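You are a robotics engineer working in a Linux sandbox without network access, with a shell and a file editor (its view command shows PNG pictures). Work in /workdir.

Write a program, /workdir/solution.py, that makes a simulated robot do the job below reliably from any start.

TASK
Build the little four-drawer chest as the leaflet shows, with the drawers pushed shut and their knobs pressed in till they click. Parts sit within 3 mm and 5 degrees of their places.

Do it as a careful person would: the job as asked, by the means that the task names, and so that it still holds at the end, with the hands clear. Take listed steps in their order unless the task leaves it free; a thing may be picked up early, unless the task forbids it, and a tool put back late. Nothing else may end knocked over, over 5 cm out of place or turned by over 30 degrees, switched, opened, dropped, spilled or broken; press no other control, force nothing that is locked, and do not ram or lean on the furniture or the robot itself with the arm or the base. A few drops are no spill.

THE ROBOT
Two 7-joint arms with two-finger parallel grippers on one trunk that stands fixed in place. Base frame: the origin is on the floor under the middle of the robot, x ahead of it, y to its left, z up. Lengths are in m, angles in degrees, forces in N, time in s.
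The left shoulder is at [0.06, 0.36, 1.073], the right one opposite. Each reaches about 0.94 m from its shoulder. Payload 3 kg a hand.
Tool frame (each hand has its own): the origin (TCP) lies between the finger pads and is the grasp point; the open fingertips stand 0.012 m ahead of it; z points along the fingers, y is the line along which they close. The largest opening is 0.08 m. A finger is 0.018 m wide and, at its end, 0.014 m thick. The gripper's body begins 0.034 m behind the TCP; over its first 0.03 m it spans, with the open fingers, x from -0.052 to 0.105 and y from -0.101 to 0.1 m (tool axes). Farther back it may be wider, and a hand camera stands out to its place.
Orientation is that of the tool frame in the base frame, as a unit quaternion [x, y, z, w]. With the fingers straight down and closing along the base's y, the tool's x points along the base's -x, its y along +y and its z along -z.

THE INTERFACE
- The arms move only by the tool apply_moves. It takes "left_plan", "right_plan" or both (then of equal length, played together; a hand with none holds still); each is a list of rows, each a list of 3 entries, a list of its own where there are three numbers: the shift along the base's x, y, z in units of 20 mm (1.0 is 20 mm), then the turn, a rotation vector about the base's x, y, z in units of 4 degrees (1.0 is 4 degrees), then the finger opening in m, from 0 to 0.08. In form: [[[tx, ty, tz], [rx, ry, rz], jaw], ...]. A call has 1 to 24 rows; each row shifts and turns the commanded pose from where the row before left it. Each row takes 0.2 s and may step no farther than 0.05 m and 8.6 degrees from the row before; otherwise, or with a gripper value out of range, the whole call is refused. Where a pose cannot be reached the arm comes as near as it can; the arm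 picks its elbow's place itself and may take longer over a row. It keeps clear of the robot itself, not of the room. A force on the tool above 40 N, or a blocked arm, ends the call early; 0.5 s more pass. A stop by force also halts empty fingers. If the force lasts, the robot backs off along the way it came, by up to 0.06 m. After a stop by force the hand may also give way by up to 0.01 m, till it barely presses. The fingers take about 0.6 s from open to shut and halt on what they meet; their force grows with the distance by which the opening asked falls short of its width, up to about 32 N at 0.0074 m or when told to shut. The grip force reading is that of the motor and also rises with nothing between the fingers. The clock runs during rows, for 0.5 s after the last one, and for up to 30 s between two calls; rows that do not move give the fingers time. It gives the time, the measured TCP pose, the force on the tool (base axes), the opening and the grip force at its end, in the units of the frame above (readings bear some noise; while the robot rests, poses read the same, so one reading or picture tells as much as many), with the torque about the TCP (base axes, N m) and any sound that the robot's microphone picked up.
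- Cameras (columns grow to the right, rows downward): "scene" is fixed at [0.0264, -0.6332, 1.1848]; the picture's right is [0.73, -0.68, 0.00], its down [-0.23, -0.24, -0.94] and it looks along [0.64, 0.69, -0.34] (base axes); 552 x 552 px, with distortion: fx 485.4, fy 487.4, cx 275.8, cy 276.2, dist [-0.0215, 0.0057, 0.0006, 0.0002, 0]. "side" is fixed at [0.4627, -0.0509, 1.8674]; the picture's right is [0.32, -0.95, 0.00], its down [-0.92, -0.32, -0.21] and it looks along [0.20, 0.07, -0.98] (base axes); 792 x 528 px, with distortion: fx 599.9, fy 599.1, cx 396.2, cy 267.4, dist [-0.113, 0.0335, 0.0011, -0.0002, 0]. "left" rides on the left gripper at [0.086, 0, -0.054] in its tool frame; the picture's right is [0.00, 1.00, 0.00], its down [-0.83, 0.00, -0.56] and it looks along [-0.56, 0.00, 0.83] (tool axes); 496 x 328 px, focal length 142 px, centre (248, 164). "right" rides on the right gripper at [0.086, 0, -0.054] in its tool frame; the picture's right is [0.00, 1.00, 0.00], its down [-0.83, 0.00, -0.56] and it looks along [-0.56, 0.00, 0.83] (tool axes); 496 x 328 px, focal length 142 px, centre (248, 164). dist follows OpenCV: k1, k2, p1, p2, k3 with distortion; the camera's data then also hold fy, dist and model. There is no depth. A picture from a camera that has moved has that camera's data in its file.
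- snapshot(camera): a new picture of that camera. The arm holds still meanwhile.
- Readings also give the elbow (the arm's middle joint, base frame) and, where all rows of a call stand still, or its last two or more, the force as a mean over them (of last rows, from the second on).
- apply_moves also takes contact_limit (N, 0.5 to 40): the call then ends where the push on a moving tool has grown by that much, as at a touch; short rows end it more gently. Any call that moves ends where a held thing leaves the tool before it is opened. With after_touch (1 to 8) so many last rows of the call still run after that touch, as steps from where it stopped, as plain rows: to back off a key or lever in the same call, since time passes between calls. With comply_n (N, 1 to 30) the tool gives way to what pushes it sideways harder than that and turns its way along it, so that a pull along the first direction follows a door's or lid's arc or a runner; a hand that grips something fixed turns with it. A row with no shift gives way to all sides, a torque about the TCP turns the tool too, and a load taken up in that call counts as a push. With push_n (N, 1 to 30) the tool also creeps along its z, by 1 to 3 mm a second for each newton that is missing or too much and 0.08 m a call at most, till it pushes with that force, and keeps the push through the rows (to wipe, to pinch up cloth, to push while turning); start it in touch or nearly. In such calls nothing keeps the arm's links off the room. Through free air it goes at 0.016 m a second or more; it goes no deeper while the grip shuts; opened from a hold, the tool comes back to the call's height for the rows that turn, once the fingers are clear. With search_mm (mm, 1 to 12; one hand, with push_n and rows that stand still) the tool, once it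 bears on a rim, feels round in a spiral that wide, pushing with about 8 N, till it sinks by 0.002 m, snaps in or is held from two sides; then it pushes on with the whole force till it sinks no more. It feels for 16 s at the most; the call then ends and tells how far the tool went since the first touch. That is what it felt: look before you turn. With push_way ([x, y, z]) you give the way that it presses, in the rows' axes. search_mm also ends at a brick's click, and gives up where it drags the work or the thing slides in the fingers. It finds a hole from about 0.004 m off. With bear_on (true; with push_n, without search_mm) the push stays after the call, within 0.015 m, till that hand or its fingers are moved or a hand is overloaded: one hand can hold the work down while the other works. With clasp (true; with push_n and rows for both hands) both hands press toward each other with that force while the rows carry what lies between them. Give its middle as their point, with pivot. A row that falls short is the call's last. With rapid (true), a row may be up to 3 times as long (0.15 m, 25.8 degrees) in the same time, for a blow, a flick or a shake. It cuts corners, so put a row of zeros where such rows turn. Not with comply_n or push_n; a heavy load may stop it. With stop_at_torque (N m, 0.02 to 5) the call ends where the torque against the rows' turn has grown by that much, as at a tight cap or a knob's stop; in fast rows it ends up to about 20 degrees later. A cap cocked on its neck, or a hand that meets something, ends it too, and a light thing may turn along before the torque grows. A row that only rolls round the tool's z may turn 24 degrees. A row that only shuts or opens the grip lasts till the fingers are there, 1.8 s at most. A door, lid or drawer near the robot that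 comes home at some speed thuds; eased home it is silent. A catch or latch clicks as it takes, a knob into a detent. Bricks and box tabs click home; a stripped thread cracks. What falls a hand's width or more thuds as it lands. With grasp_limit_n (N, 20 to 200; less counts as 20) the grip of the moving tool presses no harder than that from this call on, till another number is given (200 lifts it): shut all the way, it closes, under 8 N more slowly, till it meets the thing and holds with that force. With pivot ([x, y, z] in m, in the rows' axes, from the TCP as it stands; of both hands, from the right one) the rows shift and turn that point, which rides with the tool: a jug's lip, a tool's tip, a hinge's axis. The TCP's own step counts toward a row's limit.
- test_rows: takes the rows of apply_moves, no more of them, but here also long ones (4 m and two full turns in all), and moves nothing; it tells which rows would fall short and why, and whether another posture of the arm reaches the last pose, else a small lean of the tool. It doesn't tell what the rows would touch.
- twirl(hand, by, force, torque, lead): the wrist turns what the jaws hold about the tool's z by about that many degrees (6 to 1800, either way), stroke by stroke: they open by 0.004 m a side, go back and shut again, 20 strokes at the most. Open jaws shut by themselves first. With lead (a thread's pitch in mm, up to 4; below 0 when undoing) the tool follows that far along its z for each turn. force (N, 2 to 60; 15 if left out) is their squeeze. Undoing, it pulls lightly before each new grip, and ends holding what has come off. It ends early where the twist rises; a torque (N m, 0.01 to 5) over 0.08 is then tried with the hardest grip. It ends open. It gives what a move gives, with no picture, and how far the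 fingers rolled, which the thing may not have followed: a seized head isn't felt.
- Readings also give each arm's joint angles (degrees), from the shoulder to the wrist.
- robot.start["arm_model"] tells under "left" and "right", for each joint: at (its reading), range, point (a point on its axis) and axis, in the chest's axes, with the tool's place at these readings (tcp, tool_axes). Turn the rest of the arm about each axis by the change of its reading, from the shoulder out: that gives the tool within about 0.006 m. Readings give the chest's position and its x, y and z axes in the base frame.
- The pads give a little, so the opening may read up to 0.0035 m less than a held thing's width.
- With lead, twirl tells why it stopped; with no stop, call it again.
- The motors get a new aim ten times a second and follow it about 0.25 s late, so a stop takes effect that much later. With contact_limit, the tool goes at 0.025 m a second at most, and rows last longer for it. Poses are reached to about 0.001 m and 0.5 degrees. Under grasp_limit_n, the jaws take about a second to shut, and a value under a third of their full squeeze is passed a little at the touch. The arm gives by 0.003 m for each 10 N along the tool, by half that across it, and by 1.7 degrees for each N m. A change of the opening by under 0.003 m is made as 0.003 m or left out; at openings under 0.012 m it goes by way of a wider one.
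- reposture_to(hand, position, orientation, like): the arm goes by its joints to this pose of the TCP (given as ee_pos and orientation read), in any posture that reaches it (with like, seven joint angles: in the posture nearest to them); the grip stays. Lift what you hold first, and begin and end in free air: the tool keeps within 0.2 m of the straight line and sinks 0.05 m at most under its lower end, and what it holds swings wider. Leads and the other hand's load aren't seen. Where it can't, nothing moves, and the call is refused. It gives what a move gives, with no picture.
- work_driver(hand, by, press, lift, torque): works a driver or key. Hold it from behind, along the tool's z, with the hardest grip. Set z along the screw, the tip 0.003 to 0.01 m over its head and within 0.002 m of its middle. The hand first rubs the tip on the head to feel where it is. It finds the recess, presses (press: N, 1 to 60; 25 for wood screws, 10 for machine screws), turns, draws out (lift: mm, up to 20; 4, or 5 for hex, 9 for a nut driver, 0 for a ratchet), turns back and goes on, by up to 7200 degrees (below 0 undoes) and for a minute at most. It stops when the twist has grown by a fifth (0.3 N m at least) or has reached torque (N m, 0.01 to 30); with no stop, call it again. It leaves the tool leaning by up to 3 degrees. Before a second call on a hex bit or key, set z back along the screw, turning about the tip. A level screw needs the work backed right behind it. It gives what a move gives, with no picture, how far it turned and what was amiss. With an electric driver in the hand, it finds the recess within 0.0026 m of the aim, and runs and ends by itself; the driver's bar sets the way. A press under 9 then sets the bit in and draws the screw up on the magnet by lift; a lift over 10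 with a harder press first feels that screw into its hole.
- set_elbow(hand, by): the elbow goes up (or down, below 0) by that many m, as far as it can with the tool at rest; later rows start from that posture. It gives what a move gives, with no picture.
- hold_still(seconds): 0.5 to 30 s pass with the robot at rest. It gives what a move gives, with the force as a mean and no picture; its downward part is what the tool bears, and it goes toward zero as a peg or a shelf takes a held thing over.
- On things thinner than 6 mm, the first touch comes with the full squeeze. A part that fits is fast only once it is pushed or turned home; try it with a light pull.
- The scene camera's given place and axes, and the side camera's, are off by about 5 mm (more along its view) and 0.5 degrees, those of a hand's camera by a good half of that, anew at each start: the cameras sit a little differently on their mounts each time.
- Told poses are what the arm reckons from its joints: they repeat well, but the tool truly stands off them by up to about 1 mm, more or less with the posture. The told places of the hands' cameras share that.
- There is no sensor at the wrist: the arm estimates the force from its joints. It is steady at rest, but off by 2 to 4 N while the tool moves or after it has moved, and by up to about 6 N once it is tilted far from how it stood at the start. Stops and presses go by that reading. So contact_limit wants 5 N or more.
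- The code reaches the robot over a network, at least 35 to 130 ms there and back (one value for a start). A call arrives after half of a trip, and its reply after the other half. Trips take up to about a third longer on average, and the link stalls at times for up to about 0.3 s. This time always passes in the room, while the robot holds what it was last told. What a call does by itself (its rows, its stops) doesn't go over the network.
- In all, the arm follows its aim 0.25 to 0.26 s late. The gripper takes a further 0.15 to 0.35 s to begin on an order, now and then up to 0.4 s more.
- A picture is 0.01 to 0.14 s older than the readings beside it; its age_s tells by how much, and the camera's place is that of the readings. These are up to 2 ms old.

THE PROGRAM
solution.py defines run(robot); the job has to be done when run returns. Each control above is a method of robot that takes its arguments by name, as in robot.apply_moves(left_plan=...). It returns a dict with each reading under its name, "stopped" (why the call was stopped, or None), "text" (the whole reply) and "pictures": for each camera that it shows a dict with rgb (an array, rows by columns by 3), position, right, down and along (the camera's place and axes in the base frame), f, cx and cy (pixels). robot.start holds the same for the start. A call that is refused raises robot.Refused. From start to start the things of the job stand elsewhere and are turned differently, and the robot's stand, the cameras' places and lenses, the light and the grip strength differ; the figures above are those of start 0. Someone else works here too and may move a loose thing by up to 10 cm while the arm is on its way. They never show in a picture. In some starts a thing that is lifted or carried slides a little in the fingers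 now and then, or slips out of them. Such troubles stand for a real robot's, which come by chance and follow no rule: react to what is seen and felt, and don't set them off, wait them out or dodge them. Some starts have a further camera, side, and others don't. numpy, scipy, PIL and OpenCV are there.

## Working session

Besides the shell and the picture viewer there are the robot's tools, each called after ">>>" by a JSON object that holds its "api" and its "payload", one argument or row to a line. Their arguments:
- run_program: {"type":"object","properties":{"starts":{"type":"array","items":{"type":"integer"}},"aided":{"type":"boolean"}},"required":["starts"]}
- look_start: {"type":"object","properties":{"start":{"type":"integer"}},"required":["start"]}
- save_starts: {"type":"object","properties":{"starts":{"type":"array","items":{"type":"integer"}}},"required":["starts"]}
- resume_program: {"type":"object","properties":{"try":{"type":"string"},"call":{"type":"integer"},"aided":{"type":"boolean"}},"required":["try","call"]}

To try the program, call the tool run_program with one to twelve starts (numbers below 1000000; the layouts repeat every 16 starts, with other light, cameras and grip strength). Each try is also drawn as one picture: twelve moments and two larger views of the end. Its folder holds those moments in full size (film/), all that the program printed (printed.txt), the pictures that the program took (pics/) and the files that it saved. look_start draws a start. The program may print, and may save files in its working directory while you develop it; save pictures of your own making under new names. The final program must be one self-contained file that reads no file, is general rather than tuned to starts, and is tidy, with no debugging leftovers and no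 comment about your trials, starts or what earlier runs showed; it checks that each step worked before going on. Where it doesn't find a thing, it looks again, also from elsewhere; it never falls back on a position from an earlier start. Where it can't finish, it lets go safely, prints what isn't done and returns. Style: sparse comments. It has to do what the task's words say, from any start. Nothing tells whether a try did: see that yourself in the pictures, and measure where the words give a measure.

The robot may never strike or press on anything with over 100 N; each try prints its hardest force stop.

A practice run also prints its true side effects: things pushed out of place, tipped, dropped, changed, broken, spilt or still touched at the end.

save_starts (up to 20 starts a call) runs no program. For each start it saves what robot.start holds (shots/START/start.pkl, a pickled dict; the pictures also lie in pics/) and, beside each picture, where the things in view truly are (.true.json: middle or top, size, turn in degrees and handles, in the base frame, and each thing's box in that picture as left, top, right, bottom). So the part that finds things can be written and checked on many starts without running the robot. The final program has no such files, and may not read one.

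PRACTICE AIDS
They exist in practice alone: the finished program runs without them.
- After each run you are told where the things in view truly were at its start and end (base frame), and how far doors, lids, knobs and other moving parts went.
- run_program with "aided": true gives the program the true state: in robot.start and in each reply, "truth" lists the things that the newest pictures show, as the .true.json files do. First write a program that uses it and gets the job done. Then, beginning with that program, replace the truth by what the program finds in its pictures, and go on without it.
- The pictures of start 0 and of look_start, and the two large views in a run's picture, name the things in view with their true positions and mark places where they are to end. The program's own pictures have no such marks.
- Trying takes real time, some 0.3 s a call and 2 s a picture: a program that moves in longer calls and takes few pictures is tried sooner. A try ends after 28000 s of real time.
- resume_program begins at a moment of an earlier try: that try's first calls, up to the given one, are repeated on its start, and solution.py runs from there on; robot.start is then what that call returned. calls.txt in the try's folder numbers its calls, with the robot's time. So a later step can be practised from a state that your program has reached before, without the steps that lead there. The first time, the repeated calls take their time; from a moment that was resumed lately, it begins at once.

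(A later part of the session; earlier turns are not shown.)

```bash
cd /workdir && cat src/k_job.py
```

```text
# ---------------------------------------------------------------- the job

DRAWER_WAY = [mm(0, -128, 6), mm(0, -106, 0.75), mm(0, -40, 0.75)]
KNOB_WAY = [KNOB_SEAT @ mm(0, -45, 0), KNOB_SEAT]
DRAWER_PUSH = tool_at((0, -0.0615, 0.026), 90, FRONT_TILT, True)


def on_tips(T, flip):
    """The tool pose that has the lowest edge of its leaning fingertips where T has its origin."""
    return T @ mm(9 if flip else -9, 0, -12)


# Leaning fingertips set into a slot of the plinth, by which it can be slid and turned.
WEDGES = [Grip(mm(x, y, 22) @ turn("z", heading) @ on_tips(tool_at((-0.003, 0, -0.005), 0, 30, flip), flip), jaw, 0)
          for x, y, jaw in [(0, -3.5, 0.055)] + [(x, y, jaw) for y, jaw in ((3, 0.06), (-18, 0.03), (24, 0.03))
                                                 for x in (-PITCH, PITCH)]
          for flip in (False, True) for heading in (0, 180)]
# Fingertips pressed on its rim, which only draw it along.
DRAGS = [Grip(mm(x, y, 22) @ on_tips(tool_at((0, 0, 0), heading, 30), False), 0.04, 0)
         for x, y, heading in ((0, -60, 90), (0, 63, -90), (-82, 0, 0), (82, 0, 180))]


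class Job(Handler):
    def __init__(self, robot):
        super().__init__(robot)
        self.station = None

    # ---- where the chest is built

    def gap_middle(self, x):
        """The bench's y halfway between rack and board at its x."""
        back, sides = inv(self.world.bench.pose), []
        for plate in (self.world.rack, self.world.board):
            points = move(back @ plate.pose, plate.shape.points)
            points = points[np.abs(points[:, 0] - x) < 0.08]
            sides.append(points[np.abs(points[:, 1]).argmin(), 1])
        return np.mean(sides), np.sign(sides[0] - sides[1])

    def front_poses(self, chest):
        """Where the tool has to be for the drawers and knobs of a chest with this pose."""
        return [chest @ seat @ X @ grip.pose for seat in DRAWER_SEATS
                for way, grip in ((DRAWER_WAY, DRAWER_GRIPS[0]), (KNOB_WAY, KNOB_GRIPS[0])) for X in way]

    def holds(self, arm, chest):
        """Options for bearing on the top with shut fingers, out of the way of the hand that works at the front."""
        things = [hand_at(T, 0.06) for T in self.front_poses(chest)[8:]]
        carcass = Thing("chest", self.world.carcass, chest)
        for tilt, x, heading, flip in itertools.product((0, 15, 30, 45, 60), (0, -30, 30, -60, 60), range(0, 360, 30), (0, 1)):
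            T = chest @ tool_at((x * MM, 0.042, 0.132), heading, tilt, flip)
            T = on_tips(T, flip) if tilt else T @ mm(0, 0, -12.4)
            poses = [raised(T, 0.05), T]
            if in_range(arm, poses) and clear(poses[::-1], 0, things, 0.012) and clear([raised(T, 0.004)], 0, [carcass]):
                yield arm, poses, None

    def suits(self, chest):
        world, back = self.world, self.world.panels[3]
        arm, front = self.nearest_arms(world.board.pose)[0], self.front_poses(chest)
        fixed = [world.bench, world.rack, world.board]
        if any(touch(PLINTH, raised(chest, 0.008), t.shape, t.pose, 0.006) for t in fixed):
            return False
        if not (clear(front, 0.06, fixed + world.knobs + world.drawers, 0.002) and self.postures(arm, front)):
            return False
        backs = ([back.pose @ grip.pose, chest @ back.seat @ turn("z", a) @ grip.pose] for grip in BACK_GRIPS for a in (0, 180))
        return (any(self.postures(hand, [poses[0], raised(poses[1], 0.12), poses[1]]) for poses in backs for hand in self.arms)
                and any(self.postures(arm.other, poses) for _, poses, _ in self.holds(arm.other, chest)))

    def choose_station(self):
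        for yaw, x, aside in itertools.product((0, 25, -25, 50, -50), (0.135, 0.115, 0.1), (0.025, 0.012, 0)):
            y, to_rack = self.gap_middle(x)
            station = self.world.bench.pose @ flat(x, y + to_rack * aside, 0, yaw) @ FACING
            if self.suits(station):
                self.station = station
                return
        raise Trouble("no place to build the chest at")

    # ---- step 1: the plinth

    def plinth_path(self):
        world, start = self.world, self.world.chest.pose
        things = world.obstacles(world.chest, world.bench, world.leaflet, *world.dowels)
        spots = [move(world.bench.pose, (x, self.gap_middle(x)[0] + dy, 0))
                 for x in (0.16, 0.135, 0.19, 0.11, 0.22) for dy in (0, 0.008, -0.008)]
        ways = [[]] + [[frame(p, start[:3, :3]), frame(p, self.station[:3, :3])] for p in spots]
        for margin, way in itertools.product((0.012, 0.005, 0.001), ways):
            path = sampled([start, *way, self.station], 0.01, 5)
            free = [T for T in path if min(apart(T, end)[0] + apart(T, end)[1] * 0.002 for end in (start, self.station)) > 2 * margin]
            if not any(touch(PLINTH, T, t.shape, t.pose, margin) for T in free for t in things):
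                return path
        raise Trouble("no room to slide the plinth")

    def clear_dowels(self, path):
        """Stands the dowels aside that are in the plinth's way or would be shut in by the chest."""
        world = self.world
        for dowel in world.dowels:
            others, walls = world.obstacles(world.chest, *world.panels), Thing("chest", world.walls, self.station)
            takes = ([backed(T, 0.06), T, raised(T, 0.11)] for T in (dowel.pose @ grip.pose for grip in DOWEL_GRIPS))
            in_way = any(touch(PLINTH, T, DOWEL, dowel.pose, 0.01) for T in path)
            if in_way or not any(clear(poses, 0.024, others) and clear(sampled(poses, 0.02, 9), 0.024, [walls], 0.005)
                                 and any(self.postures(arm, poses) for arm in self.arms) for poses in takes):
                if not self.relocate([dowel], DOWEL_GRIPS, self.free_places(dowel, path[::2])) and in_way:
                    raise Trouble("a dowel is in the plinth's way")

    def free_places(self, part, plinths):
        """Places on level ground where the part stands well apart from everything, the nearest first."""
        world = self.world
        points = np.vstack([move(t.pose, t.shape.points) for t in world.obstacles(part, world.bench, world.leaflet)])
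        points = points[points[:, 2] > world.level + 0.012]
        tree = cKDTree(np.vstack([points] + [move(T, PLINTH.points) for T in plinths])[:, :2])
        spots = np.mgrid[0.035:0.2:0.012, -0.4:0.4:0.012, 0:1].reshape(3, -1).T
        spots = move(world.bench.pose, spots[np.abs(spots[:, 1] - self.gap_middle(0.14)[0]) > 0.145])
        spots = spots[tree.query(spots[:, :2])[0] > 0.034]
        places = []
        for p in spots[np.argsort(np.linalg.norm(spots - part.pose[:3, 3], axis=1))]:
            T = world.stood(frame(p, part.pose[:3, :3]), part.shape)
            even = len({world.ground(p + 0.012 * np.array([a, b, 0])) for a in (-1, 1) for b in (-1, 1)}) == 1
            if (even and all(apart(T, other)[0] > 0.025 for other in places) and world.vacant(part, raised(T, 0.002), 0)
                    and not any(touch(PLINTH, P, part.shape, T) for P in plinths)):
                places.append(T)
                if len(places) == 8:
                    break
        return places

    def strokes(self, path):
        for wedges, share in itertools.product((WEDGES, DRAGS), (1, 0.7, 0.45, 0.25)):
            stretch = path[:max(2, int(share * len(path)))]
            for wedge in wedges if wedges is WEDGES or apart(path[0], stretch[-1])[1] < 8 else []:
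                poses = [T @ wedge.pose for T in stretch]
                checked = [raised(poses[0], 0.06), raised(poses[0], 0.03)] + poses[::2] + [poses[-1], raised(poses[-1], 0.04)]
                for arm in self.nearest_arms(poses[0], poses[-1]):
                    if in_range(arm, poses) and clear(checked, wedge.jaw, self.obstacles(arm, self.world.chest), 0.004):
                        yield arm, checked[1:2] + poses[:-1:max(4, len(poses) // 10)] + checked[-2:], (wedge, stretch)

    def bring_plinth(self):
        chest = self.world.chest
        for _ in range(10):
            off, angle = apart(chest.pose, self.station)
            if off < 0.006 and angle < 3:
                self.station = chest.pose
                return self.clear_dowels([chest.pose])
            path = self.plinth_path()
            self.clear_dowels(path)
            option = self.choose(self.strokes(path))
            if not option:
                raise Trouble("no way to slide the plinth")
            arm, _, (wedge, stretch) = option
            arm.jaw = wedge.jaw
            self.travel(arm, raised(chest.pose @ wedge.pose, 0.06))
            for height in (0.02, 0.008):
                view = arm.look()
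                self.sight(view, chest)
                if self.world.slot_contrast([view]) < -0.05:
                    chest.pose = chest.pose @ turn("z", 180)
                if np.any(np.greater(apart(chest.pose, path[0]), (0.008, 6))):
                    raise Trouble("the plinth is not as it was")
                arm.go(raised(chest.pose @ wedge.pose, height), pace=0.02)
            arm.feel(-UP * 0.012)
            if arm.pose[2, 3] > (chest.pose @ wedge.pose)[2, 3] + 0.003:
                raise Trouble("the fingertips missed the plinth's slot", chest)
            arm.press(-UP, 8, 3)
            poses = [T @ wedge.pose for T in sampled([chest.pose] + stretch[1:], 0.005, 3)]
            arm.play([between(A, B) * [1, 1, 0, 0, 0, 1] for A, B in zip(poses, poses[1:])], push_n=8, push_way=[0, 0, -1])
            chest.pose = flat(*(arm.pose @ inv(wedge.pose))[:2, 3], self.world.level, yaw_of(arm.pose @ inv(wedge.pose)))
            arm.shift(UP * 0.05)
            self.sight(arm.look(), chest)
        raise Trouble("the plinth does not get to its place")

    # ---- steps 2 to 6: the carcass

    def fit_from_above(self, parts, grips, seats, depth, corner=None):
        loose, lean = [part for part in parts if not part.fitted], np.eye(4) if corner is None else leaning(corner, 5, 0)
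        ways = [[raised(S, depth + 0.018), raised(S @ lean, 0.004), S] for S in seats]
        taken = self.fetch(loose, grips, self.world.chest, ways)
        if not taken:
            raise Trouble(f"no way to fit the {parts[0].name}", min(loose, key=lambda part: part.match))
        arm, way = taken
        self.lower(arm, way[-1], depth, corner)

    def fit_panel(self, panel):
        if panel.shape is BACK:
            self.fit_from_above([panel], BACK_GRIPS, [panel.seat, panel.seat @ turn("z", 180)], 0.096)
        else:
            corner = {LEFT_SIDE: (-6, -53, 0), RIGHT_SIDE: (6, 53, 0), MIDDLE: (-6, -46.5, 0)}[panel.shape]
            self.fit_from_above([panel], PANEL_GRIPS, [panel.seat], 0.008, np.array(corner) * MM)

    def fit_dowel(self, seat):
        self.fit_from_above(self.world.dowels, DOWEL_GRIPS, [seat @ turn("z", a) for a in range(0, 360, 90)], 0.014)

    def fit_top(self):
        top = self.world.top
        self.fit_from_above([top], TOP_GRIPS, [top.seat, top.seat @ turn("z", 180)], 0.016)

    # ---- steps 7 and 8: drawers and knobs

    def steady_chest(self):
        if self.steadying:
            return
        chest = self.world.chest
        option = self.choose(self.holds(self.nearest_arms(self.world.board.pose)[1], chest.pose))
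        if not option:
            raise Trouble("no way to hold the chest")
        arm, (above, T), _ = option
        arm.jaw = 0
        self.travel(arm, above)
        if self.sight(arm.look(), chest, enough=0.35) > 0.008:
            raise Trouble("the chest has been moved")
        arm.go(raised(T, 0.008), pace=0.02)
        arm.feel(-UP * 0.014)
        arm.press(-UP, 26, bear_on=True)
        self.steadying = arm

    def leave_chest(self):
        if self.steadying:
            arm, self.steadying = self.steadying, None
            arm.shift(UP * 0.04, 0.008)

    def fetch_from_board(self, parts, grips, ref, way):
        """Picks up a drawer or knob for the front. One that is shut in is first moved to an emptied place."""
        loose = [part for part in parts if not part.fitted]
        for _ in range(3):
            self.steady_chest()
            taken = self.fetch(loose, grips, ref, [way])
            if taken:
                return taken[0]
            self.leave_chest()
            homes = [parts[i].holder.pose @ parts[i].home for i in (1, 2, 0, 3)]
            emptied = [T for T in homes if all(apart(T, part.pose)[0] > 0.05 for part in loose)]
            if not self.relocate(loose, SHIFTING_GRIPS[parts[0].shape], emptied):
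                break
        raise Trouble(f"no way to take a {parts[0].name}")

    def fit_drawer(self, seat):
        world, chest = self.world, self.world.chest
        arm = self.fetch_from_board(world.drawers, DRAWER_GRIPS, chest, [seat @ X for X in DRAWER_WAY])
        drawer = arm.held
        self.travel(arm, self.tool_for(arm, chest.pose @ seat @ DRAWER_WAY[0]))
        for _ in range(4):
            self.align(arm, chest, seat @ DRAWER_WAY[1])
            inward, goal = chest.pose[:3, 1], chest.pose @ seat @ mm(0, 0, 0.75)
            if self.enter(arm, goal, inward, 0.093):
                arm.feel(inward * (self.short(arm, goal, inward) - 0.04), 10)
            if self.short(arm, goal, inward) < 0.046:
                self.release(arm, -inward * 0.035)
                world.attach(drawer, seat)
                return self.shut(arm, drawer)
            arm.shift(inward * (self.short(arm, goal, inward) - 0.112), 0.006)
        raise Trouble("the drawer does not go into its opening")

    def shut(self, arm, drawer):
        """Pushes a drawer home with the shut fingertips."""
        inward, home = self.world.chest.pose[:3, 1], self.world.chest.pose @ drawer.seat @ DRAWER_PUSH
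        arm.grip(0)
        arm.go(shifted(home, -inward * 0.055), pace=0.02)
        for limit in (7, 14, 22):
            arm.feel(inward * ((home[:3, 3] - arm.pose[:3, 3]) @ inward + 0.004), limit)
            if (home[:3, 3] - arm.pose[:3, 3]) @ inward < 1.5 * MM:
                break
        arm.shift(-inward * 0.05)
        view = arm.look()
        self.sight(view, self.world.chest, 0.4)
        locate([view], drawer, sigmas(1, 8, 0, 0, 0, 0, drawer.pose[:3, :3]), self.world.scene)

    def fit_knob(self, drawer):
        chest = self.world.chest
        arm = self.fetch_from_board(self.world.knobs, KNOB_GRIPS, drawer, KNOB_WAY)
        knob, clicks = arm.held, arm.clicks
        self.travel(arm, self.tool_for(arm, drawer.pose @ KNOB_WAY[0]))
        for _ in range(3):
            self.align(arm, drawer, KNOB_SEAT @ mm(0, -38, 0))
            inward, goal = chest.pose[:3, 1], drawer.pose @ KNOB_SEAT
            for force in (12, 17, 23) if self.enter(arm, goal, inward, 0.0072) else ():
                if arm.clicks == clicks:
                    arm.press(inward, force, 6)
            if arm.clicks > clicks:
                self.release(arm, -inward * 0.045)
                return self.world.attach(knob, drawer.seat @ KNOB_SEAT)
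            arm.shift(inward * (self.short(arm, goal, inward) - 0.05), 0.008)
        raise Trouble("the knob does not click in")

    # ---- the whole

    def attempt(self, step, *arguments):
        lost = []
        for tries_left in range(6, -1, -1):
            try:
                self.recover(lost)
                return step(*arguments)
            except Trouble as trouble:
                print("trouble:", trouble)
                if not tries_left:
                    raise
                lost += [trouble.missing] * (trouble.missing not in lost + [None])

    def recover(self, lost):
        for arm in self.arms:
            self.put_back(arm)
        while lost:
            self.leave_chest()
            self.search(lost[-1])
            lost.pop()

    def build(self):
        world = self.world
        self.find_bench()
        self.attempt(self.survey)
        self.choose_station()
        self.attempt(self.bring_plinth)
        for panel in world.panels:
            self.attempt(self.fit_panel, panel)
        for seat in DOWEL_SEATS:
            self.attempt(self.fit_dowel, seat)
        self.attempt(self.fit_top)
        for seat in DRAWER_SEATS:
            self.attempt(self.fit_drawer, seat)
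        for drawer in world.drawers:
            self.attempt(self.fit_knob, drawer)

    def withdraw(self):
        """Lets go of everything and takes the hands clear."""
        for step, *arguments in [(self.put_back, arm) for arm in self.arms] + [(self.leave_chest,)] + [(self.retire, arm) for arm in self.arms]:
            try:
                step(*arguments)
            except Trouble as trouble:
                print("trouble:", trouble)


def run(robot):
    job = Job(robot)
    try:
        job.build()
    except Trouble as trouble:
        print("Not finished:", trouble, "- not fitted:", ", ".join(p.name for p in job.world.parts[1:] if not p.fitted))
    job.withdraw()
```

```bash
cd /workdir && cat src/a_base.py src/c_parts.py src/f_arm.py src/g_world.py src/i_seer.py
```

```text
"""Builds the four-drawer chest. Parts are found by fitting their edges to the hand cameras' pictures."""
import copy
import functools
import itertools
import re
from collections import namedtuple

import cv2
import numpy as np
from scipy import fft, linalg, ndimage
from scipy.spatial import cKDTree
from scipy.spatial.transform import Rotation

MM = 0.001
UP = np.array([0.0, 0.0, 1.0])
HANDS = ("left", "right")


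# ---------------------------------------------------------------- frames

def frame(p=(0, 0, 0), R=None):
    T = np.eye(4)
    T[:3, 3] = p
    if R is not None:
        T[:3, :3] = R
    return T


def mm(x, y, z):
    return frame(np.array([x, y, z]) * MM)


def turn(axis, degrees):
    return frame(R=Rotation.from_euler(axis, degrees, degrees=True).as_matrix())


def inv(T):
    return frame(-T[:3, :3].T @ T[:3, 3], T[:3, :3].T)


def move(T, points):
    return np.asarray(points) @ T[:3, :3].T + T[:3, 3]


def shifted(T, d):
    return frame(d) @ T


def nudged(T, step):
    """T shifted by step[:3] and turned about its own origin by step[3:], in its parent's axes."""
    return frame(T[:3, 3] + step[:3], Rotation.from_rotvec(step[3:]).as_matrix() @ T[:3, :3])


def between(A, B):
    return np.r_[B[:3, 3] - A[:3, 3], Rotation.from_matrix(B[:3, :3] @ A[:3, :3].T).as_rotvec()]


def apart(A, B):
    d = between(A, B)
    return np.linalg.norm(d[:3]), np.degrees(np.linalg.norm(d[3:]))


def yaw_of(T):
    return np.degrees(np.arctan2(T[1, 0], T[0, 0]))


def flat(x, y, z, yaw):
    return frame((x, y, z)) @ turn("z", yaw)


def wrap(degrees):
    return (degrees + 180) % 360 - 180


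def unit(v):
    return v / np.maximum(np.linalg.norm(v, axis=-1, keepdims=True), 1e-12)


# Parts in their own axes: x to the right as seen from the chest's front, y to the back, z up from the foot.
PITCH = 67.3
SLOT_WALLS = [(6.25, PITCH - 6.25, -50.25, 56.25, 14, 22), (PITCH + 6.25, 92, -50.25, 56.25, 14, 22)]
PLINTH = Shape([(-92, 92, -72, 72, 0, 14), (-92, 92, -72, -50.25, 14, 22), (-92, 92, 56.25, 72, 14, 22),
                (-6.25, 6.25, 43.25, 56.25, 14, 22)] + SLOT_WALLS + mirrored(SLOT_WALLS))
SIDE_BOXES = [(-6, 6, -53, 41, 0, 104), (-6, 1, 41, 47.6, 0, 104), (-6, 6, 47.6, 53, 0, 104), (6, 12, -50, 40, 54, 59)]
LEFT_SIDE = Shape(SIDE_BOXES, holes=[(2, (0, -3, 104), 4.25)])
RIGHT_SIDE = Shape(mirrored(SIDE_BOXES), holes=[(2, (0, -3, 104), 4.25)])
MIDDLE = Shape([(-6, 6, -46.5, 46.5, 0, 104), (-12, 12, -43.5, 46.5, 54, 59)])
BACK = Shape([(-65.5, 65.5, -3, 3, 0, 95.5)])
DOWEL = Shape(rods=[(2, (0, 0, 15), 4, 13.9), (2, (0, 0, 15), 2.9, 15)])
TOP = Shape([(-86, 86, -60, 60, 0, 14)], rods=[(0, (0, 0, 31), 7, 39)],
            holes=[(2, (-PITCH, 0, 14), 4.25), (2, (PITCH, 0, 14), 4.25)])
DRAWER_WALL = [(22.5, 27, -37.5, 46.5, 0, 43.5)]
DRAWER = Shape([(-27, 27, -46.5, -37.5, 0, 43.5), (-22.5, 22.5, 42, 46.5, 0, 40.5), (-22.5, 22.5, -37.5, 42, 0, 4)]
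               + DRAWER_WALL + mirrored(DRAWER_WALL), holes=[(1, (0, -46.5, 22), 3)])
KNOB = Shape(rods=[(1, (0, -6.7, 0), 9, 6), (1, (0, 2.3, 0), 5, 3), (1, (0, 9, 0), 3, 3.7)])

RAILS = [(x + a, x + b, -123, -44, 9, 35) for x in (-99, -34, 31.5) for a, b in ((-12, -6.5), (6.5, 12))]
RACK = Shape([(-144, 145, -155, 155, 0, 9), (94, 130, 30, 130, 9, 21), (98, 103, -115, -25, 9, 35.5),
              (109.6, 114.6, -115, -25, 9, 35.5)] + RAILS, step=4)
BOARD = Shape([(-138, 138, -123.5, 123.5, 0, 9)], step=4)
BENCH = Shape([(-25, 600, -650, 650, -40, 0)], step=8)
COLUMNS = (-109.5, -36.5, 36.5, 109.5)

# ---------------------------------------------------------------- arms

OPEN = 0.08
DOWN = np.diag([-1.0, 1.0, -1.0, 1.0])


class Trouble(Exception):
    """A step went wrong; missing is the part that has to be looked for again, if any."""

    def __init__(self, message, missing=None):
        super().__init__(message)
        self.missing = missing


def tool_at(p, heading, tilt=0, flip=False):
    """Fingers down, leaning by tilt toward heading; the camera is behind them, or ahead if flipped."""
    return frame(p) @ turn("z", heading) @ turn("y", -tilt) @ turn("z", 180 * flip) @ DOWN


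def raised(T, dz):
    return shifted(T, UP * dz)


def at_height(T, z):
    return raised(T, z - T[2, 3])


def sampled(poses, length, degrees):
    """The poses with more of them in between, at most so far apart."""
    dense = [poses[0]]
    for A, B in zip(poses, poses[1:]):
        off, angle = apart(A, B)
        count, d = int(np.ceil(max(off / length, angle / degrees))), between(A, B)
        dense += [nudged(A, d * (i + 1) / count) for i in range(count)]
    return dense


class Arm:
    def __init__(self, robot, hand, state):
        self.robot, self.hand, self.state = robot, hand, state
        chest = frame(state["chest position"], np.array(state["chest axes"]).T)
        self.chain = Chain(state["arm_model"][hand], chest)
        self.eye = Eye(hand)
        self.jaw = OPEN
        self.other = self.held = self.grip_used = None
        self.clicks = 0
        self.aim = self.pose

    def reading(self, name):
        return np.array(self.state[f"{self.hand}_{name}"])

    @property
    def pose(self):
        return frame(self.reading("ee_pos"), Rotation.from_quat(self.reading("orientation")).as_matrix())

    @property
    def force(self):
        return self.reading("wrist_force")

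    @property
    def width(self):
        return float(self.reading("gripper_width"))

    @property
    def joints(self):
        return np.radians(self.reading("joint angles"))

    def call(self, control, **arguments):
        try:
            reply = getattr(self.robot, control)(**arguments)
        except self.robot.Refused as refusal:
            self.aim = self.pose
            raise Trouble(f"the robot refused a move: {refusal}")
        self.state.update(reply)
        off, angle = apart(self.aim, self.pose)
        if reply["stopped"] or "push_n" in arguments or off > 1.3 * MM or angle > 0.7:
            self.aim = self.pose
        self.clicks += bool(re.search("heard:.*(snap|click)", reply["text"]))
        if self.held and ("left the tool" in (reply["stopped"] or "") or self.width < 2 * MM):
            part, self.held = self.held, None
            part.pose, part.hand = self.pose @ part.pose, None
            raise Trouble(f"the {part.name} slipped out of the fingers", part)
        return reply

    def row(self, step):
        return [[float(v) / 0.02 for v in step[:3]], [float(v) / 4 for v in np.degrees(step[3:])], float(self.jaw)]

    def play(self, steps, **options):
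        steps, start = steps or [np.zeros(6)], self.aim
        for i in range(0, len(steps), 24):
            self.aim = functools.reduce(nudged, steps[i:i + 24], self.aim)
            reply = self.call("apply_moves", **{self.hand + "_plan": [self.row(s) for s in steps[i:i + 24]]}, **options)
            if reply["stopped"]:
                break
        if apart(start, self.aim)[0] > 0.03:
            self.aim = nudged(self.aim, between(self.aim, self.pose) / 2)
        return reply

    def steps(self, poses, pace):
        """Eased steps through the poses, each at most pace long."""
        steps, here = [], self.aim
        for T in poses:
            d = between(here, T)
            size = max(np.linalg.norm(d[:3]) / pace, np.degrees(np.linalg.norm(d[3:])) / 8)
            if size < 1e-3 and len(poses) > 1:
                continue
            share = np.ones(max(1, int(np.ceil(size))))
            if len(share) > 1:
                share = np.r_[0.35, share[1:], 0.65, 0.25]
            steps += [d * s for s in share / share.sum()] + [np.zeros(6)] * int(size > 1)
            here = T
        return steps

    def go(self, *poses, pace=0.04, jaw=None, **options):
        if jaw is not None:
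            self.jaw = jaw
        for way in (poses, poses[-1:]):
            reply = self.play(self.steps(way, pace), **options)
            off, angle = apart(self.pose, poses[-1])
            if reply["stopped"] or off > 0.01 or off < 1.3 * MM and angle < 0.7:
                break
        return reply

    def shift(self, d, pace=0.015, **options):
        rows = max(1, int(np.ceil(np.linalg.norm(d) / pace)))
        return self.play([np.r_[d / rows, 0, 0, 0]] * rows, **options)

    def feel(self, d, limit=6):
        """Moves by d unless the hand touches something first; tells whether it did."""
        return bool(self.shift(d, 0.005, contact_limit=limit)["stopped"])

    def press(self, way, force, rows=4, **options):
        self.rest(rows, push_n=force, push_way=[float(v) for v in way], **options)

    def rest(self, rows=2, **options):
        return self.play([np.zeros(6)] * rows, **options)

    def grip(self, jaw, **options):
        self.jaw = jaw
        self.rest(1, **options)
        return self.width

    def look(self):
        picture = self.robot.snapshot(camera=self.hand)["pictures"][self.hand]
        return View(picture, self.eye, self.width, self.other.pose)

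    def raise_elbow(self):
        """Brings the elbow back up if it has drifted to one side."""
        shoulder, elbow, wrist = self.chain.forward(self.joints[None])[2][0, [1, 3, 5]]
        if abs((elbow - shoulder) @ unit(np.cross(UP, wrist - shoulder))) > 0.09:
            self.call("set_elbow", hand=self.hand, by=0.25)

    def can_follow(self, *poses):
        chain = (self.aim,) + poses
        rows = [self.row(between(A, B)) for A, B in zip(chain, poses)]
        try:
            return "fall short" not in self.robot.test_rows(**{self.hand + "_plan": rows})["text"]
        except self.robot.Refused:
            return False

    def reposture(self, T, like):
        return self.call("reposture_to", hand=self.hand, position=T[:3, 3].tolist(),
                         orientation=Rotation.from_matrix(T[:3, :3]).as_quat().tolist(), like=np.degrees(like).tolist())


def make_arms(robot):
    state = dict(robot.start)
    left, right = (Arm(robot, hand, state) for hand in HANDS)
    left.other, right.other = right, left
    return left, right



# ---------------------------------------------------------------- the bench and what is on it

FACING = turn("z", -90)
GOOD = 0.45
DOWEL_SEATS = [mm(x, 0, 104) for x in (-PITCH, PITCH)]
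DRAWER_SEATS = [mm(x, -3.5, z) for z in (22, 73) for x in (-PITCH / 2, PITCH / 2)]
KNOB_SEAT = mm(0, -52, 22)


class Part(Thing):
    """A part of the chest; seat is its pose on the plinth, home its pose on the rack or board that holds it."""

    def __init__(self, name, shape, seat=None, holder=None, home=None):
        super().__init__(name, shape)
        self.seat, self.holder, self.home = seat, holder, home
        self.fitted, self.origin, self.gripped = False, None, None


class World:
    def __init__(self):
        self.bench, self.leaflet = Thing("bench", BENCH), Thing("leaflet", BENCH)
        self.rack, self.board = rack, board = Thing("rack", RACK), Thing("board", BOARD)
        self.chest = Part("plinth", PLINTH)
        self.panels = [Part("left side panel", LEFT_SIDE, mm(-PITCH, 3, 14), rack, mm(-99, -82, 9)),
                       Part("right side panel", RIGHT_SIDE, mm(PITCH, 3, 14), rack, mm(31, -82, 9)),
                       Part("middle panel", MIDDLE, mm(0, -3.5, 14), rack, mm(-34, -85, 9)),
                       Part("back panel", BACK, mm(0, 47.3, 22), rack, mm(106, -70, 9) @ turn("z", 90))]
        self.dowels = [Part("dowel", DOWEL) for _ in DOWEL_SEATS]
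        self.top = Part("top", TOP, mm(0, 0, 118))
        self.drawers = [Part("drawer", DRAWER, None, board, mm(x, 47, 9)) for x in COLUMNS]
        self.knobs = [Part("knob", KNOB, None, board, mm(x - 0.6, -79, 18)) for x in COLUMNS]
        self.parts = [self.chest, *self.panels, *self.dowels, self.top, *self.drawers, *self.knobs]
        self.walls = joined([(PLINTH, np.eye(4))] + [(part.shape, part.seat) for part in self.panels])
        self.carcass = joined([(self.walls, np.eye(4)), (TOP, self.top.seat)])

    @property
    def level(self):
        return self.bench.pose[2, 3]

    @property
    def scene(self):
        """Everything with a known pose that can hide something."""
        return [t for t in [self.rack, self.board] + self.parts if t.pose is not None]

    def obstacles(self, *but):
        return [t for t in self.scene + [self.bench, self.leaflet] if t.pose is not None and not t.hand and t not in but]

    def ground(self, point):
        """The height of the flat surface under a point."""
        for plate in (self.rack, self.board):
            p = move(inv(plate.pose), point)
            if (np.abs(p[:2]) < plate.shape.high[:2]).all():
                return plate.pose[2, 3] + 9 * MM
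        return self.level

    def stood(self, pose, shape):
        """The pose raised or lowered till the shape rests on the surface under its middle."""
        return raised(pose, self.ground(move(pose, shape.middle)) - move(pose, shape.points)[:, 2].min())

    def vacant(self, part, pose, margin=-2.5 * MM):
        return not any(touch(part.shape, pose, t.shape, t.pose, margin) for t in self.obstacles(part, self.leaflet))

    def attach(self, part, seat):
        """Notes the part as fitted. Those of the carcass become one shape with the plinth."""
        part.seat, part.fitted, part.hand = seat, True, None
        if part.holder is not self.board:
            part.pose = None
            built = [(p.shape, p.seat) for p in self.parts if p.fitted and p.holder is not self.board]
            self.chest.shape = joined([(PLINTH, np.eye(4))] + built)
        self.follow_chest()

    def follow_chest(self):
        for part in self.drawers + self.knobs:
            if part.fitted:
                part.pose = self.chest.pose @ part.seat

    def chart(self, views, scene=()):
        return Chart(views, self.bench.pose, (-0.04, 0.42, -0.56, 0.56), scene=scene)

    def best_views(self, views, thing):
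        points, others = move(thing.pose, thing.shape.points[::7]), [t for t in self.scene if t is not thing]
        return sorted(views, key=lambda v: -v.sees(points, others).sum() / apart(v.camera, thing.pose)[0] ** 2)[:4]

    def choose(self, views, thing, poses, spread=ON_BENCH, enough=GOOD):
        """Gives the thing the best matching of the poses, or none."""
        outcomes = [(0.0, None)]
        for thing.pose in poses:
            fit(self.best_views(views, thing), {thing: spread}, self.scene)
            outcomes.append((thing.match * thing.count / (thing.count + 15), thing.pose))
        thing.match, thing.pose = max(outcomes, key=lambda o: o[0])
        if thing.match < enough:
            thing.pose = None
        return thing.pose is not None

    def find_fixtures(self, views):
        """Finds rack and board, each as one shape with the parts that it holds."""
        chart, found = self.chart(views), []
        for plate in (self.rack, self.board):
            stored = [(part.shape, part.home) for part in self.parts if part.holder is plate]
            loaded = Thing(plate.name, joined([(plate.shape, np.eye(4))] + stored, 3))
            poses = [T for _, T in chart.scan(loaded.shape, np.eye(4), np.arange(-115, -64, 1.5), 3)]
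            self.choose(views, loaded, poses, sigmas(20, 20, 5, 0, 0, 10), 0.3)
            found.append(loaded)
        if all(loaded.pose is not None for loaded in found):
            self.rack.pose, self.board.pose = (loaded.pose for loaded in found)
            self.set_level((self.rack.pose[2, 3] + self.board.pose[2, 3]) / 2)
            return True

    def set_level(self, z):
        self.bench.pose = at_height(self.bench.pose, z)
        for thing in self.scene:
            thing.pose = self.stood(thing.pose, thing.shape) if thing in self.parts else at_height(thing.pose, z)

    def find_leaflet(self, views):
        """The leaflet as steps that lean back from its white foot."""
        chart = Chart(views, self.bench.pose, (0.28, 0.46, -0.56, 0.56), 4 * MM, self.scene)
        light = chart.blend(0, lambda picture: picture.min(2, keepdims=True), 0.1)[..., 0]
        white = ndimage.binary_opening(light > 0.75 * np.percentile(light, 96), iterations=2)
        cells = chart.corner + np.argwhere(white & (white.sum(1, keepdims=True) > 25)) * chart.cell
        if len(cells):
            front, y = cells[:, 0].min(), np.median(cells[:, 1])
            boxes = [(front + 0.3 * z, 0.6, y - 0.33, y + 0.33, z, z + 0.03) for z in np.arange(0, 0.3, 0.03)]
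            self.leaflet.shape, self.leaflet.pose = Shape(np.array(boxes) / MM, step=12), self.bench.pose

    def find_by_edges(self, views, part):
        chart, poses = self.chart(views), []
        for lift in (0, 9):
            for score, T in chart.scan(part.shape, mm(0, 0, lift), np.arange(0, 180, 3), 12):
                if abs(self.ground(T[:3, 3]) - T[2, 3]) < 2 * MM and self.vacant(part, T, -5 * MM):
                    poses.append((score, T))
        poses = [T @ turn("z", a) for _, T in sorted(poses, key=lambda p: -p[0])[:3] for a in (0, 180)]
        if self.choose(views, part, poses) and part.shape is PLINTH and self.slot_contrast(views) < 0:
            self.choose(views, part, [part.pose @ turn("z", 180)])
        return part.pose is not None

    def slot_contrast(self, views):
        """The plinth's slots are darker than its face, so this is below 0 if it is taken the wrong way round."""
        spots = np.array([(x + dx, y + dy, 22) for x, y in ((0, -46.7), (-PITCH, 53.2), (PITCH, 53.2))
                          for dx in (-3, 0, 3) for dy in (-1, 0, 1)]) * MM
        slots, faces = (move(self.chest.pose, spots * (a, a, 1)) for a in (1, -1))
        total = count = 0
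        for view in views:
            dark, light = (np.log(view.sample(view.project(p)[None]).mean(2)[0].clip(0) + 5) for p in (slots, faces))
            weight = view.sees(slots + MM * UP, self.scene) * view.sees(faces + MM * UP, self.scene)
            weight = weight / apart(view.camera, self.chest.pose)[0] ** 4
            total, count = total + weight @ (light - dark), count + weight.sum()
        return total / (count + 1e-6)

    def find_dowel(self, views, dowel):
        """Dowels are too thin for a scan of edges: it takes small pale spots, and fits the edges there."""
        disc = cv2.getStructuringElement(cv2.MORPH_ELLIPSE, (9, 9))

        def paleness(picture):
            r, _, b = np.log(cv2.GaussianBlur(picture, (0, 0), 1) + 15).transpose(2, 0, 1)
            warmer, lighter = (cv2.morphologyEx(x, cv2.MORPH_TOPHAT, disc) for x in (r - b, r))
            return (np.clip(warmer + 0.25 * lighter, 0, 0.25) * np.clip((0.75 - r + b) / 0.2, 0, 1))[..., None]

        others = [part for part in self.obstacles(dowel) if part in self.parts]
        chart, outcomes = self.chart(views, others), [(0.036, None)]
        score = cv2.GaussianBlur(np.minimum(*(chart.blend(z, paleness) for z in (0.016, 0.027))), (0, 0), 1)
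        score -= np.maximum(*(cv2.morphologyEx(score, cv2.MORPH_OPEN, np.ones(n)) for n in ((1, 13), (13, 1))))
        score -= 2 * ndimage.median_filter(score, 15)
        for cell in peaks(score, 7, 20):
            dowel.pose = self.stood(frame(chart.points(cell, 0)[0]), DOWEL)
            room = min(part.shape.distance(move(inv(part.pose) @ dowel.pose, DOWEL.middle / 2)) for part in others)
            if score[tuple(cell)] > 0.05 and room > 5 * MM:
                locate(self.best_views(views, dowel), dowel, sigmas(8, 8, 0, 0, 0, 0), self.scene)
                pose = self.stood(dowel.pose, DOWEL)
                if self.vacant(dowel, raised(pose, 4 * MM), -1.5 * MM):
                    outcomes.append((score[tuple(cell)] * dowel.match * dowel.count / (dowel.count + 15), pose))
        dowel.pose = max(outcomes, key=lambda o: o[0])[1]
        return dowel.pose is not None

    def find(self, views, part):
        return self.find_dowel(views, part) if part.shape is DOWEL else self.find_by_edges(views, part)

    def take_stock(self, views, eyes):
        """Finds the parts, then refines them together with the cameras. Returns those not found."""
        stored = [part for part in self.parts if part.holder]
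        for part in stored:
            part.pose = part.holder.pose @ part.home
        for part in (self.chest, self.top):
            self.find_by_edges(views, part)
        for lift in (2, 2, 0):
            free = {thing: sigmas(2, 2, lift, 0, 0, 1) for thing in self.scene}
            fit(views, free | {eye: sigmas(1, 1, 1, 0.3, 0.3, 0.3) for eye in eyes}, reaches=(2, 1.2))
            sunk = [p.pose[2, 3] - self.stood(p.pose, p.shape)[2, 3] for p in self.scene if p in self.parts]
            self.set_level((self.rack.pose[2, 3] + self.board.pose[2, 3]) / 2 + np.median(sunk))
        for dowel in self.dowels:
            self.find_dowel(views, dowel)
        self.find_leaflet(views)
        return [part for part in self.parts if part.pose is None]


# ---------------------------------------------------------------- looking

# Places of the hand over the bench: x, y, z, heading, tilt.
SURVEY = [(0.14, 0.27, 0.21, 0, 0), (0.17, 0.20, 0.21, -70, 0), (0.17, 0.30, 0.21, 70, 0), (0.22, 0.25, 0.21, 0, 20),
          (0.13, 0.03, 0.21, 0, 0), (0.20, 0.00, 0.19, -50, 15), (0.20, -0.02, 0.19, 50, 15),
          (0.17, -0.20, 0.17, 0, 0), (0.20, -0.19, 0.17, 70, 0), (0.23, -0.30, 0.17, 0, 15), (0.20, -0.34, 0.17, -70, 0)]
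STANDING = sigmas(1.5, 1.5, 0.5, 0, 0, 1.5)


class Seer(Mover):
    def views_from(self, places):
        views = []
        for x, y, z, heading, tilt in places:
            poses = [self.world.bench.pose @ tool_at((x, y, z + dz), heading, tilt) for dz in (0, 0.05, 0.1)]
            option = self.choose((arm, [T], None) for T in poses for arm in self.nearest_arms(T)
                                 if arm is not self.steadying and not arm.held
                                 and clear([T], OPEN, self.obstacles(arm), 0.015))
            if option:
                arm, (T,), _ = option
                self.try_travel(arm, T, OPEN)
                views.append(arm.look())
        return views

    def find_bench(self):
        views = [View(self.robot.start["pictures"][arm.hand], arm.eye, arm.width, arm.other.pose) for arm in self.arms]
        for view in views:
            calibrate_on_fingers(view)
        level = min(arm.chain.shoulder[2] for arm in self.arms) - 0.29
        for bearing in (0, -45, 45):
            mat = find_mat(views, level)
            self.world.bench.pose = turn("z", bearing) @ frame((0.5, 0, level)) if mat is None else mat
            views += self.views_from([(0, -0.1, 0.25, 0, 0), (0.13, 0.1, 0.25, 0, 0)])
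            mat = find_mat(views, level)
            if mat is not None:
                self.world.bench.pose = find_mat(views, bench_height(views, mat))
                return
        raise Trouble("the work mat was not found")

    def survey(self):
        world, views = self.world, []
        for offset in ((0, 0, 0, 0, 0), (-0.04, 0.05, 0.02, 0, 0), (0, -0.06, 0, -20, 0)):
            views += self.views_from(np.add(SURVEY, offset))
            if world.find_fixtures(views):
                break
        else:
            raise Trouble("rack and board were not found")
        for part in world.take_stock(views, [arm.eye for arm in self.arms]):
            self.search(part)

    def search(self, part):
        """Looks for a part round the place where it was last known, then all over the bench."""
        rounds, views, last = [SURVEY, np.add(SURVEY, (-0.03, 0.06, -0.04, 20, 0))], [], part.pose
        if last is not None:
            x, y, _ = move(inv(self.world.bench.pose), last[:3, 3])
            x = np.clip(x, 0.05, 0.22)
            rounds.insert(0, [(x, y, 0.16, heading, 10) for heading in (-60, 0, 60)])
        for places in rounds:
            part.pose = last
            views += self.views_from(places)
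            if self.world.find(views, part):
                return
        raise Trouble(f"the {part.name} was not found")

    def sight(self, view, thing, enough=GOOD):
        """Refines the pose of a thing that stands on something; returns by how much it was off."""
        before = thing.pose
        spreads = [sigmas(size, size, 0, 0, 0, min(0.03 * size / thing.shape.radius, 17)) for size in (7, 25)]
        if refine(view, thing, STANDING, spreads, self.world.scene) < enough:
            thing.pose = before
            raise Trouble(f"the {thing.name} is not where it was", thing)
        self.world.follow_chest()
        return np.linalg.norm(thing.pose[:3, 3] - before[:3, 3])

    def sight_held(self, view, part):
        """Measures how the part lies between the fingers, where it may have slid."""
        near, wide, axes = sigmas(1.2, 0.3, 1.2, 0.3, 0.8, 0.3), sigmas(9, 0, 9, 0, 2, 0), part.pose[:3, :3]
        if part.shape is DOWEL:  # dowel and knob are too small for the picture to tell how far away they are
            near, wide = sigmas(0.7, 0.7, 0.4, 0, 0, 0, axes), sigmas(0, 0, 9, 0, 0, 0, axes)
        elif part.shape is KNOB:
            near, wide = sigmas(0.3, 1, 0, 0, 0, 0, axes), sigmas(0, 6, 0, 0, 0, 0, axes)
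        part.pose = part.gripped
        if refine(view, part, near, [wide], self.world.scene) < 0.4:
            part.pose = part.gripped
        elif apart(part.pose, part.gripped)[0] > 2.5 * MM:
            part.gripped = part.pose
```

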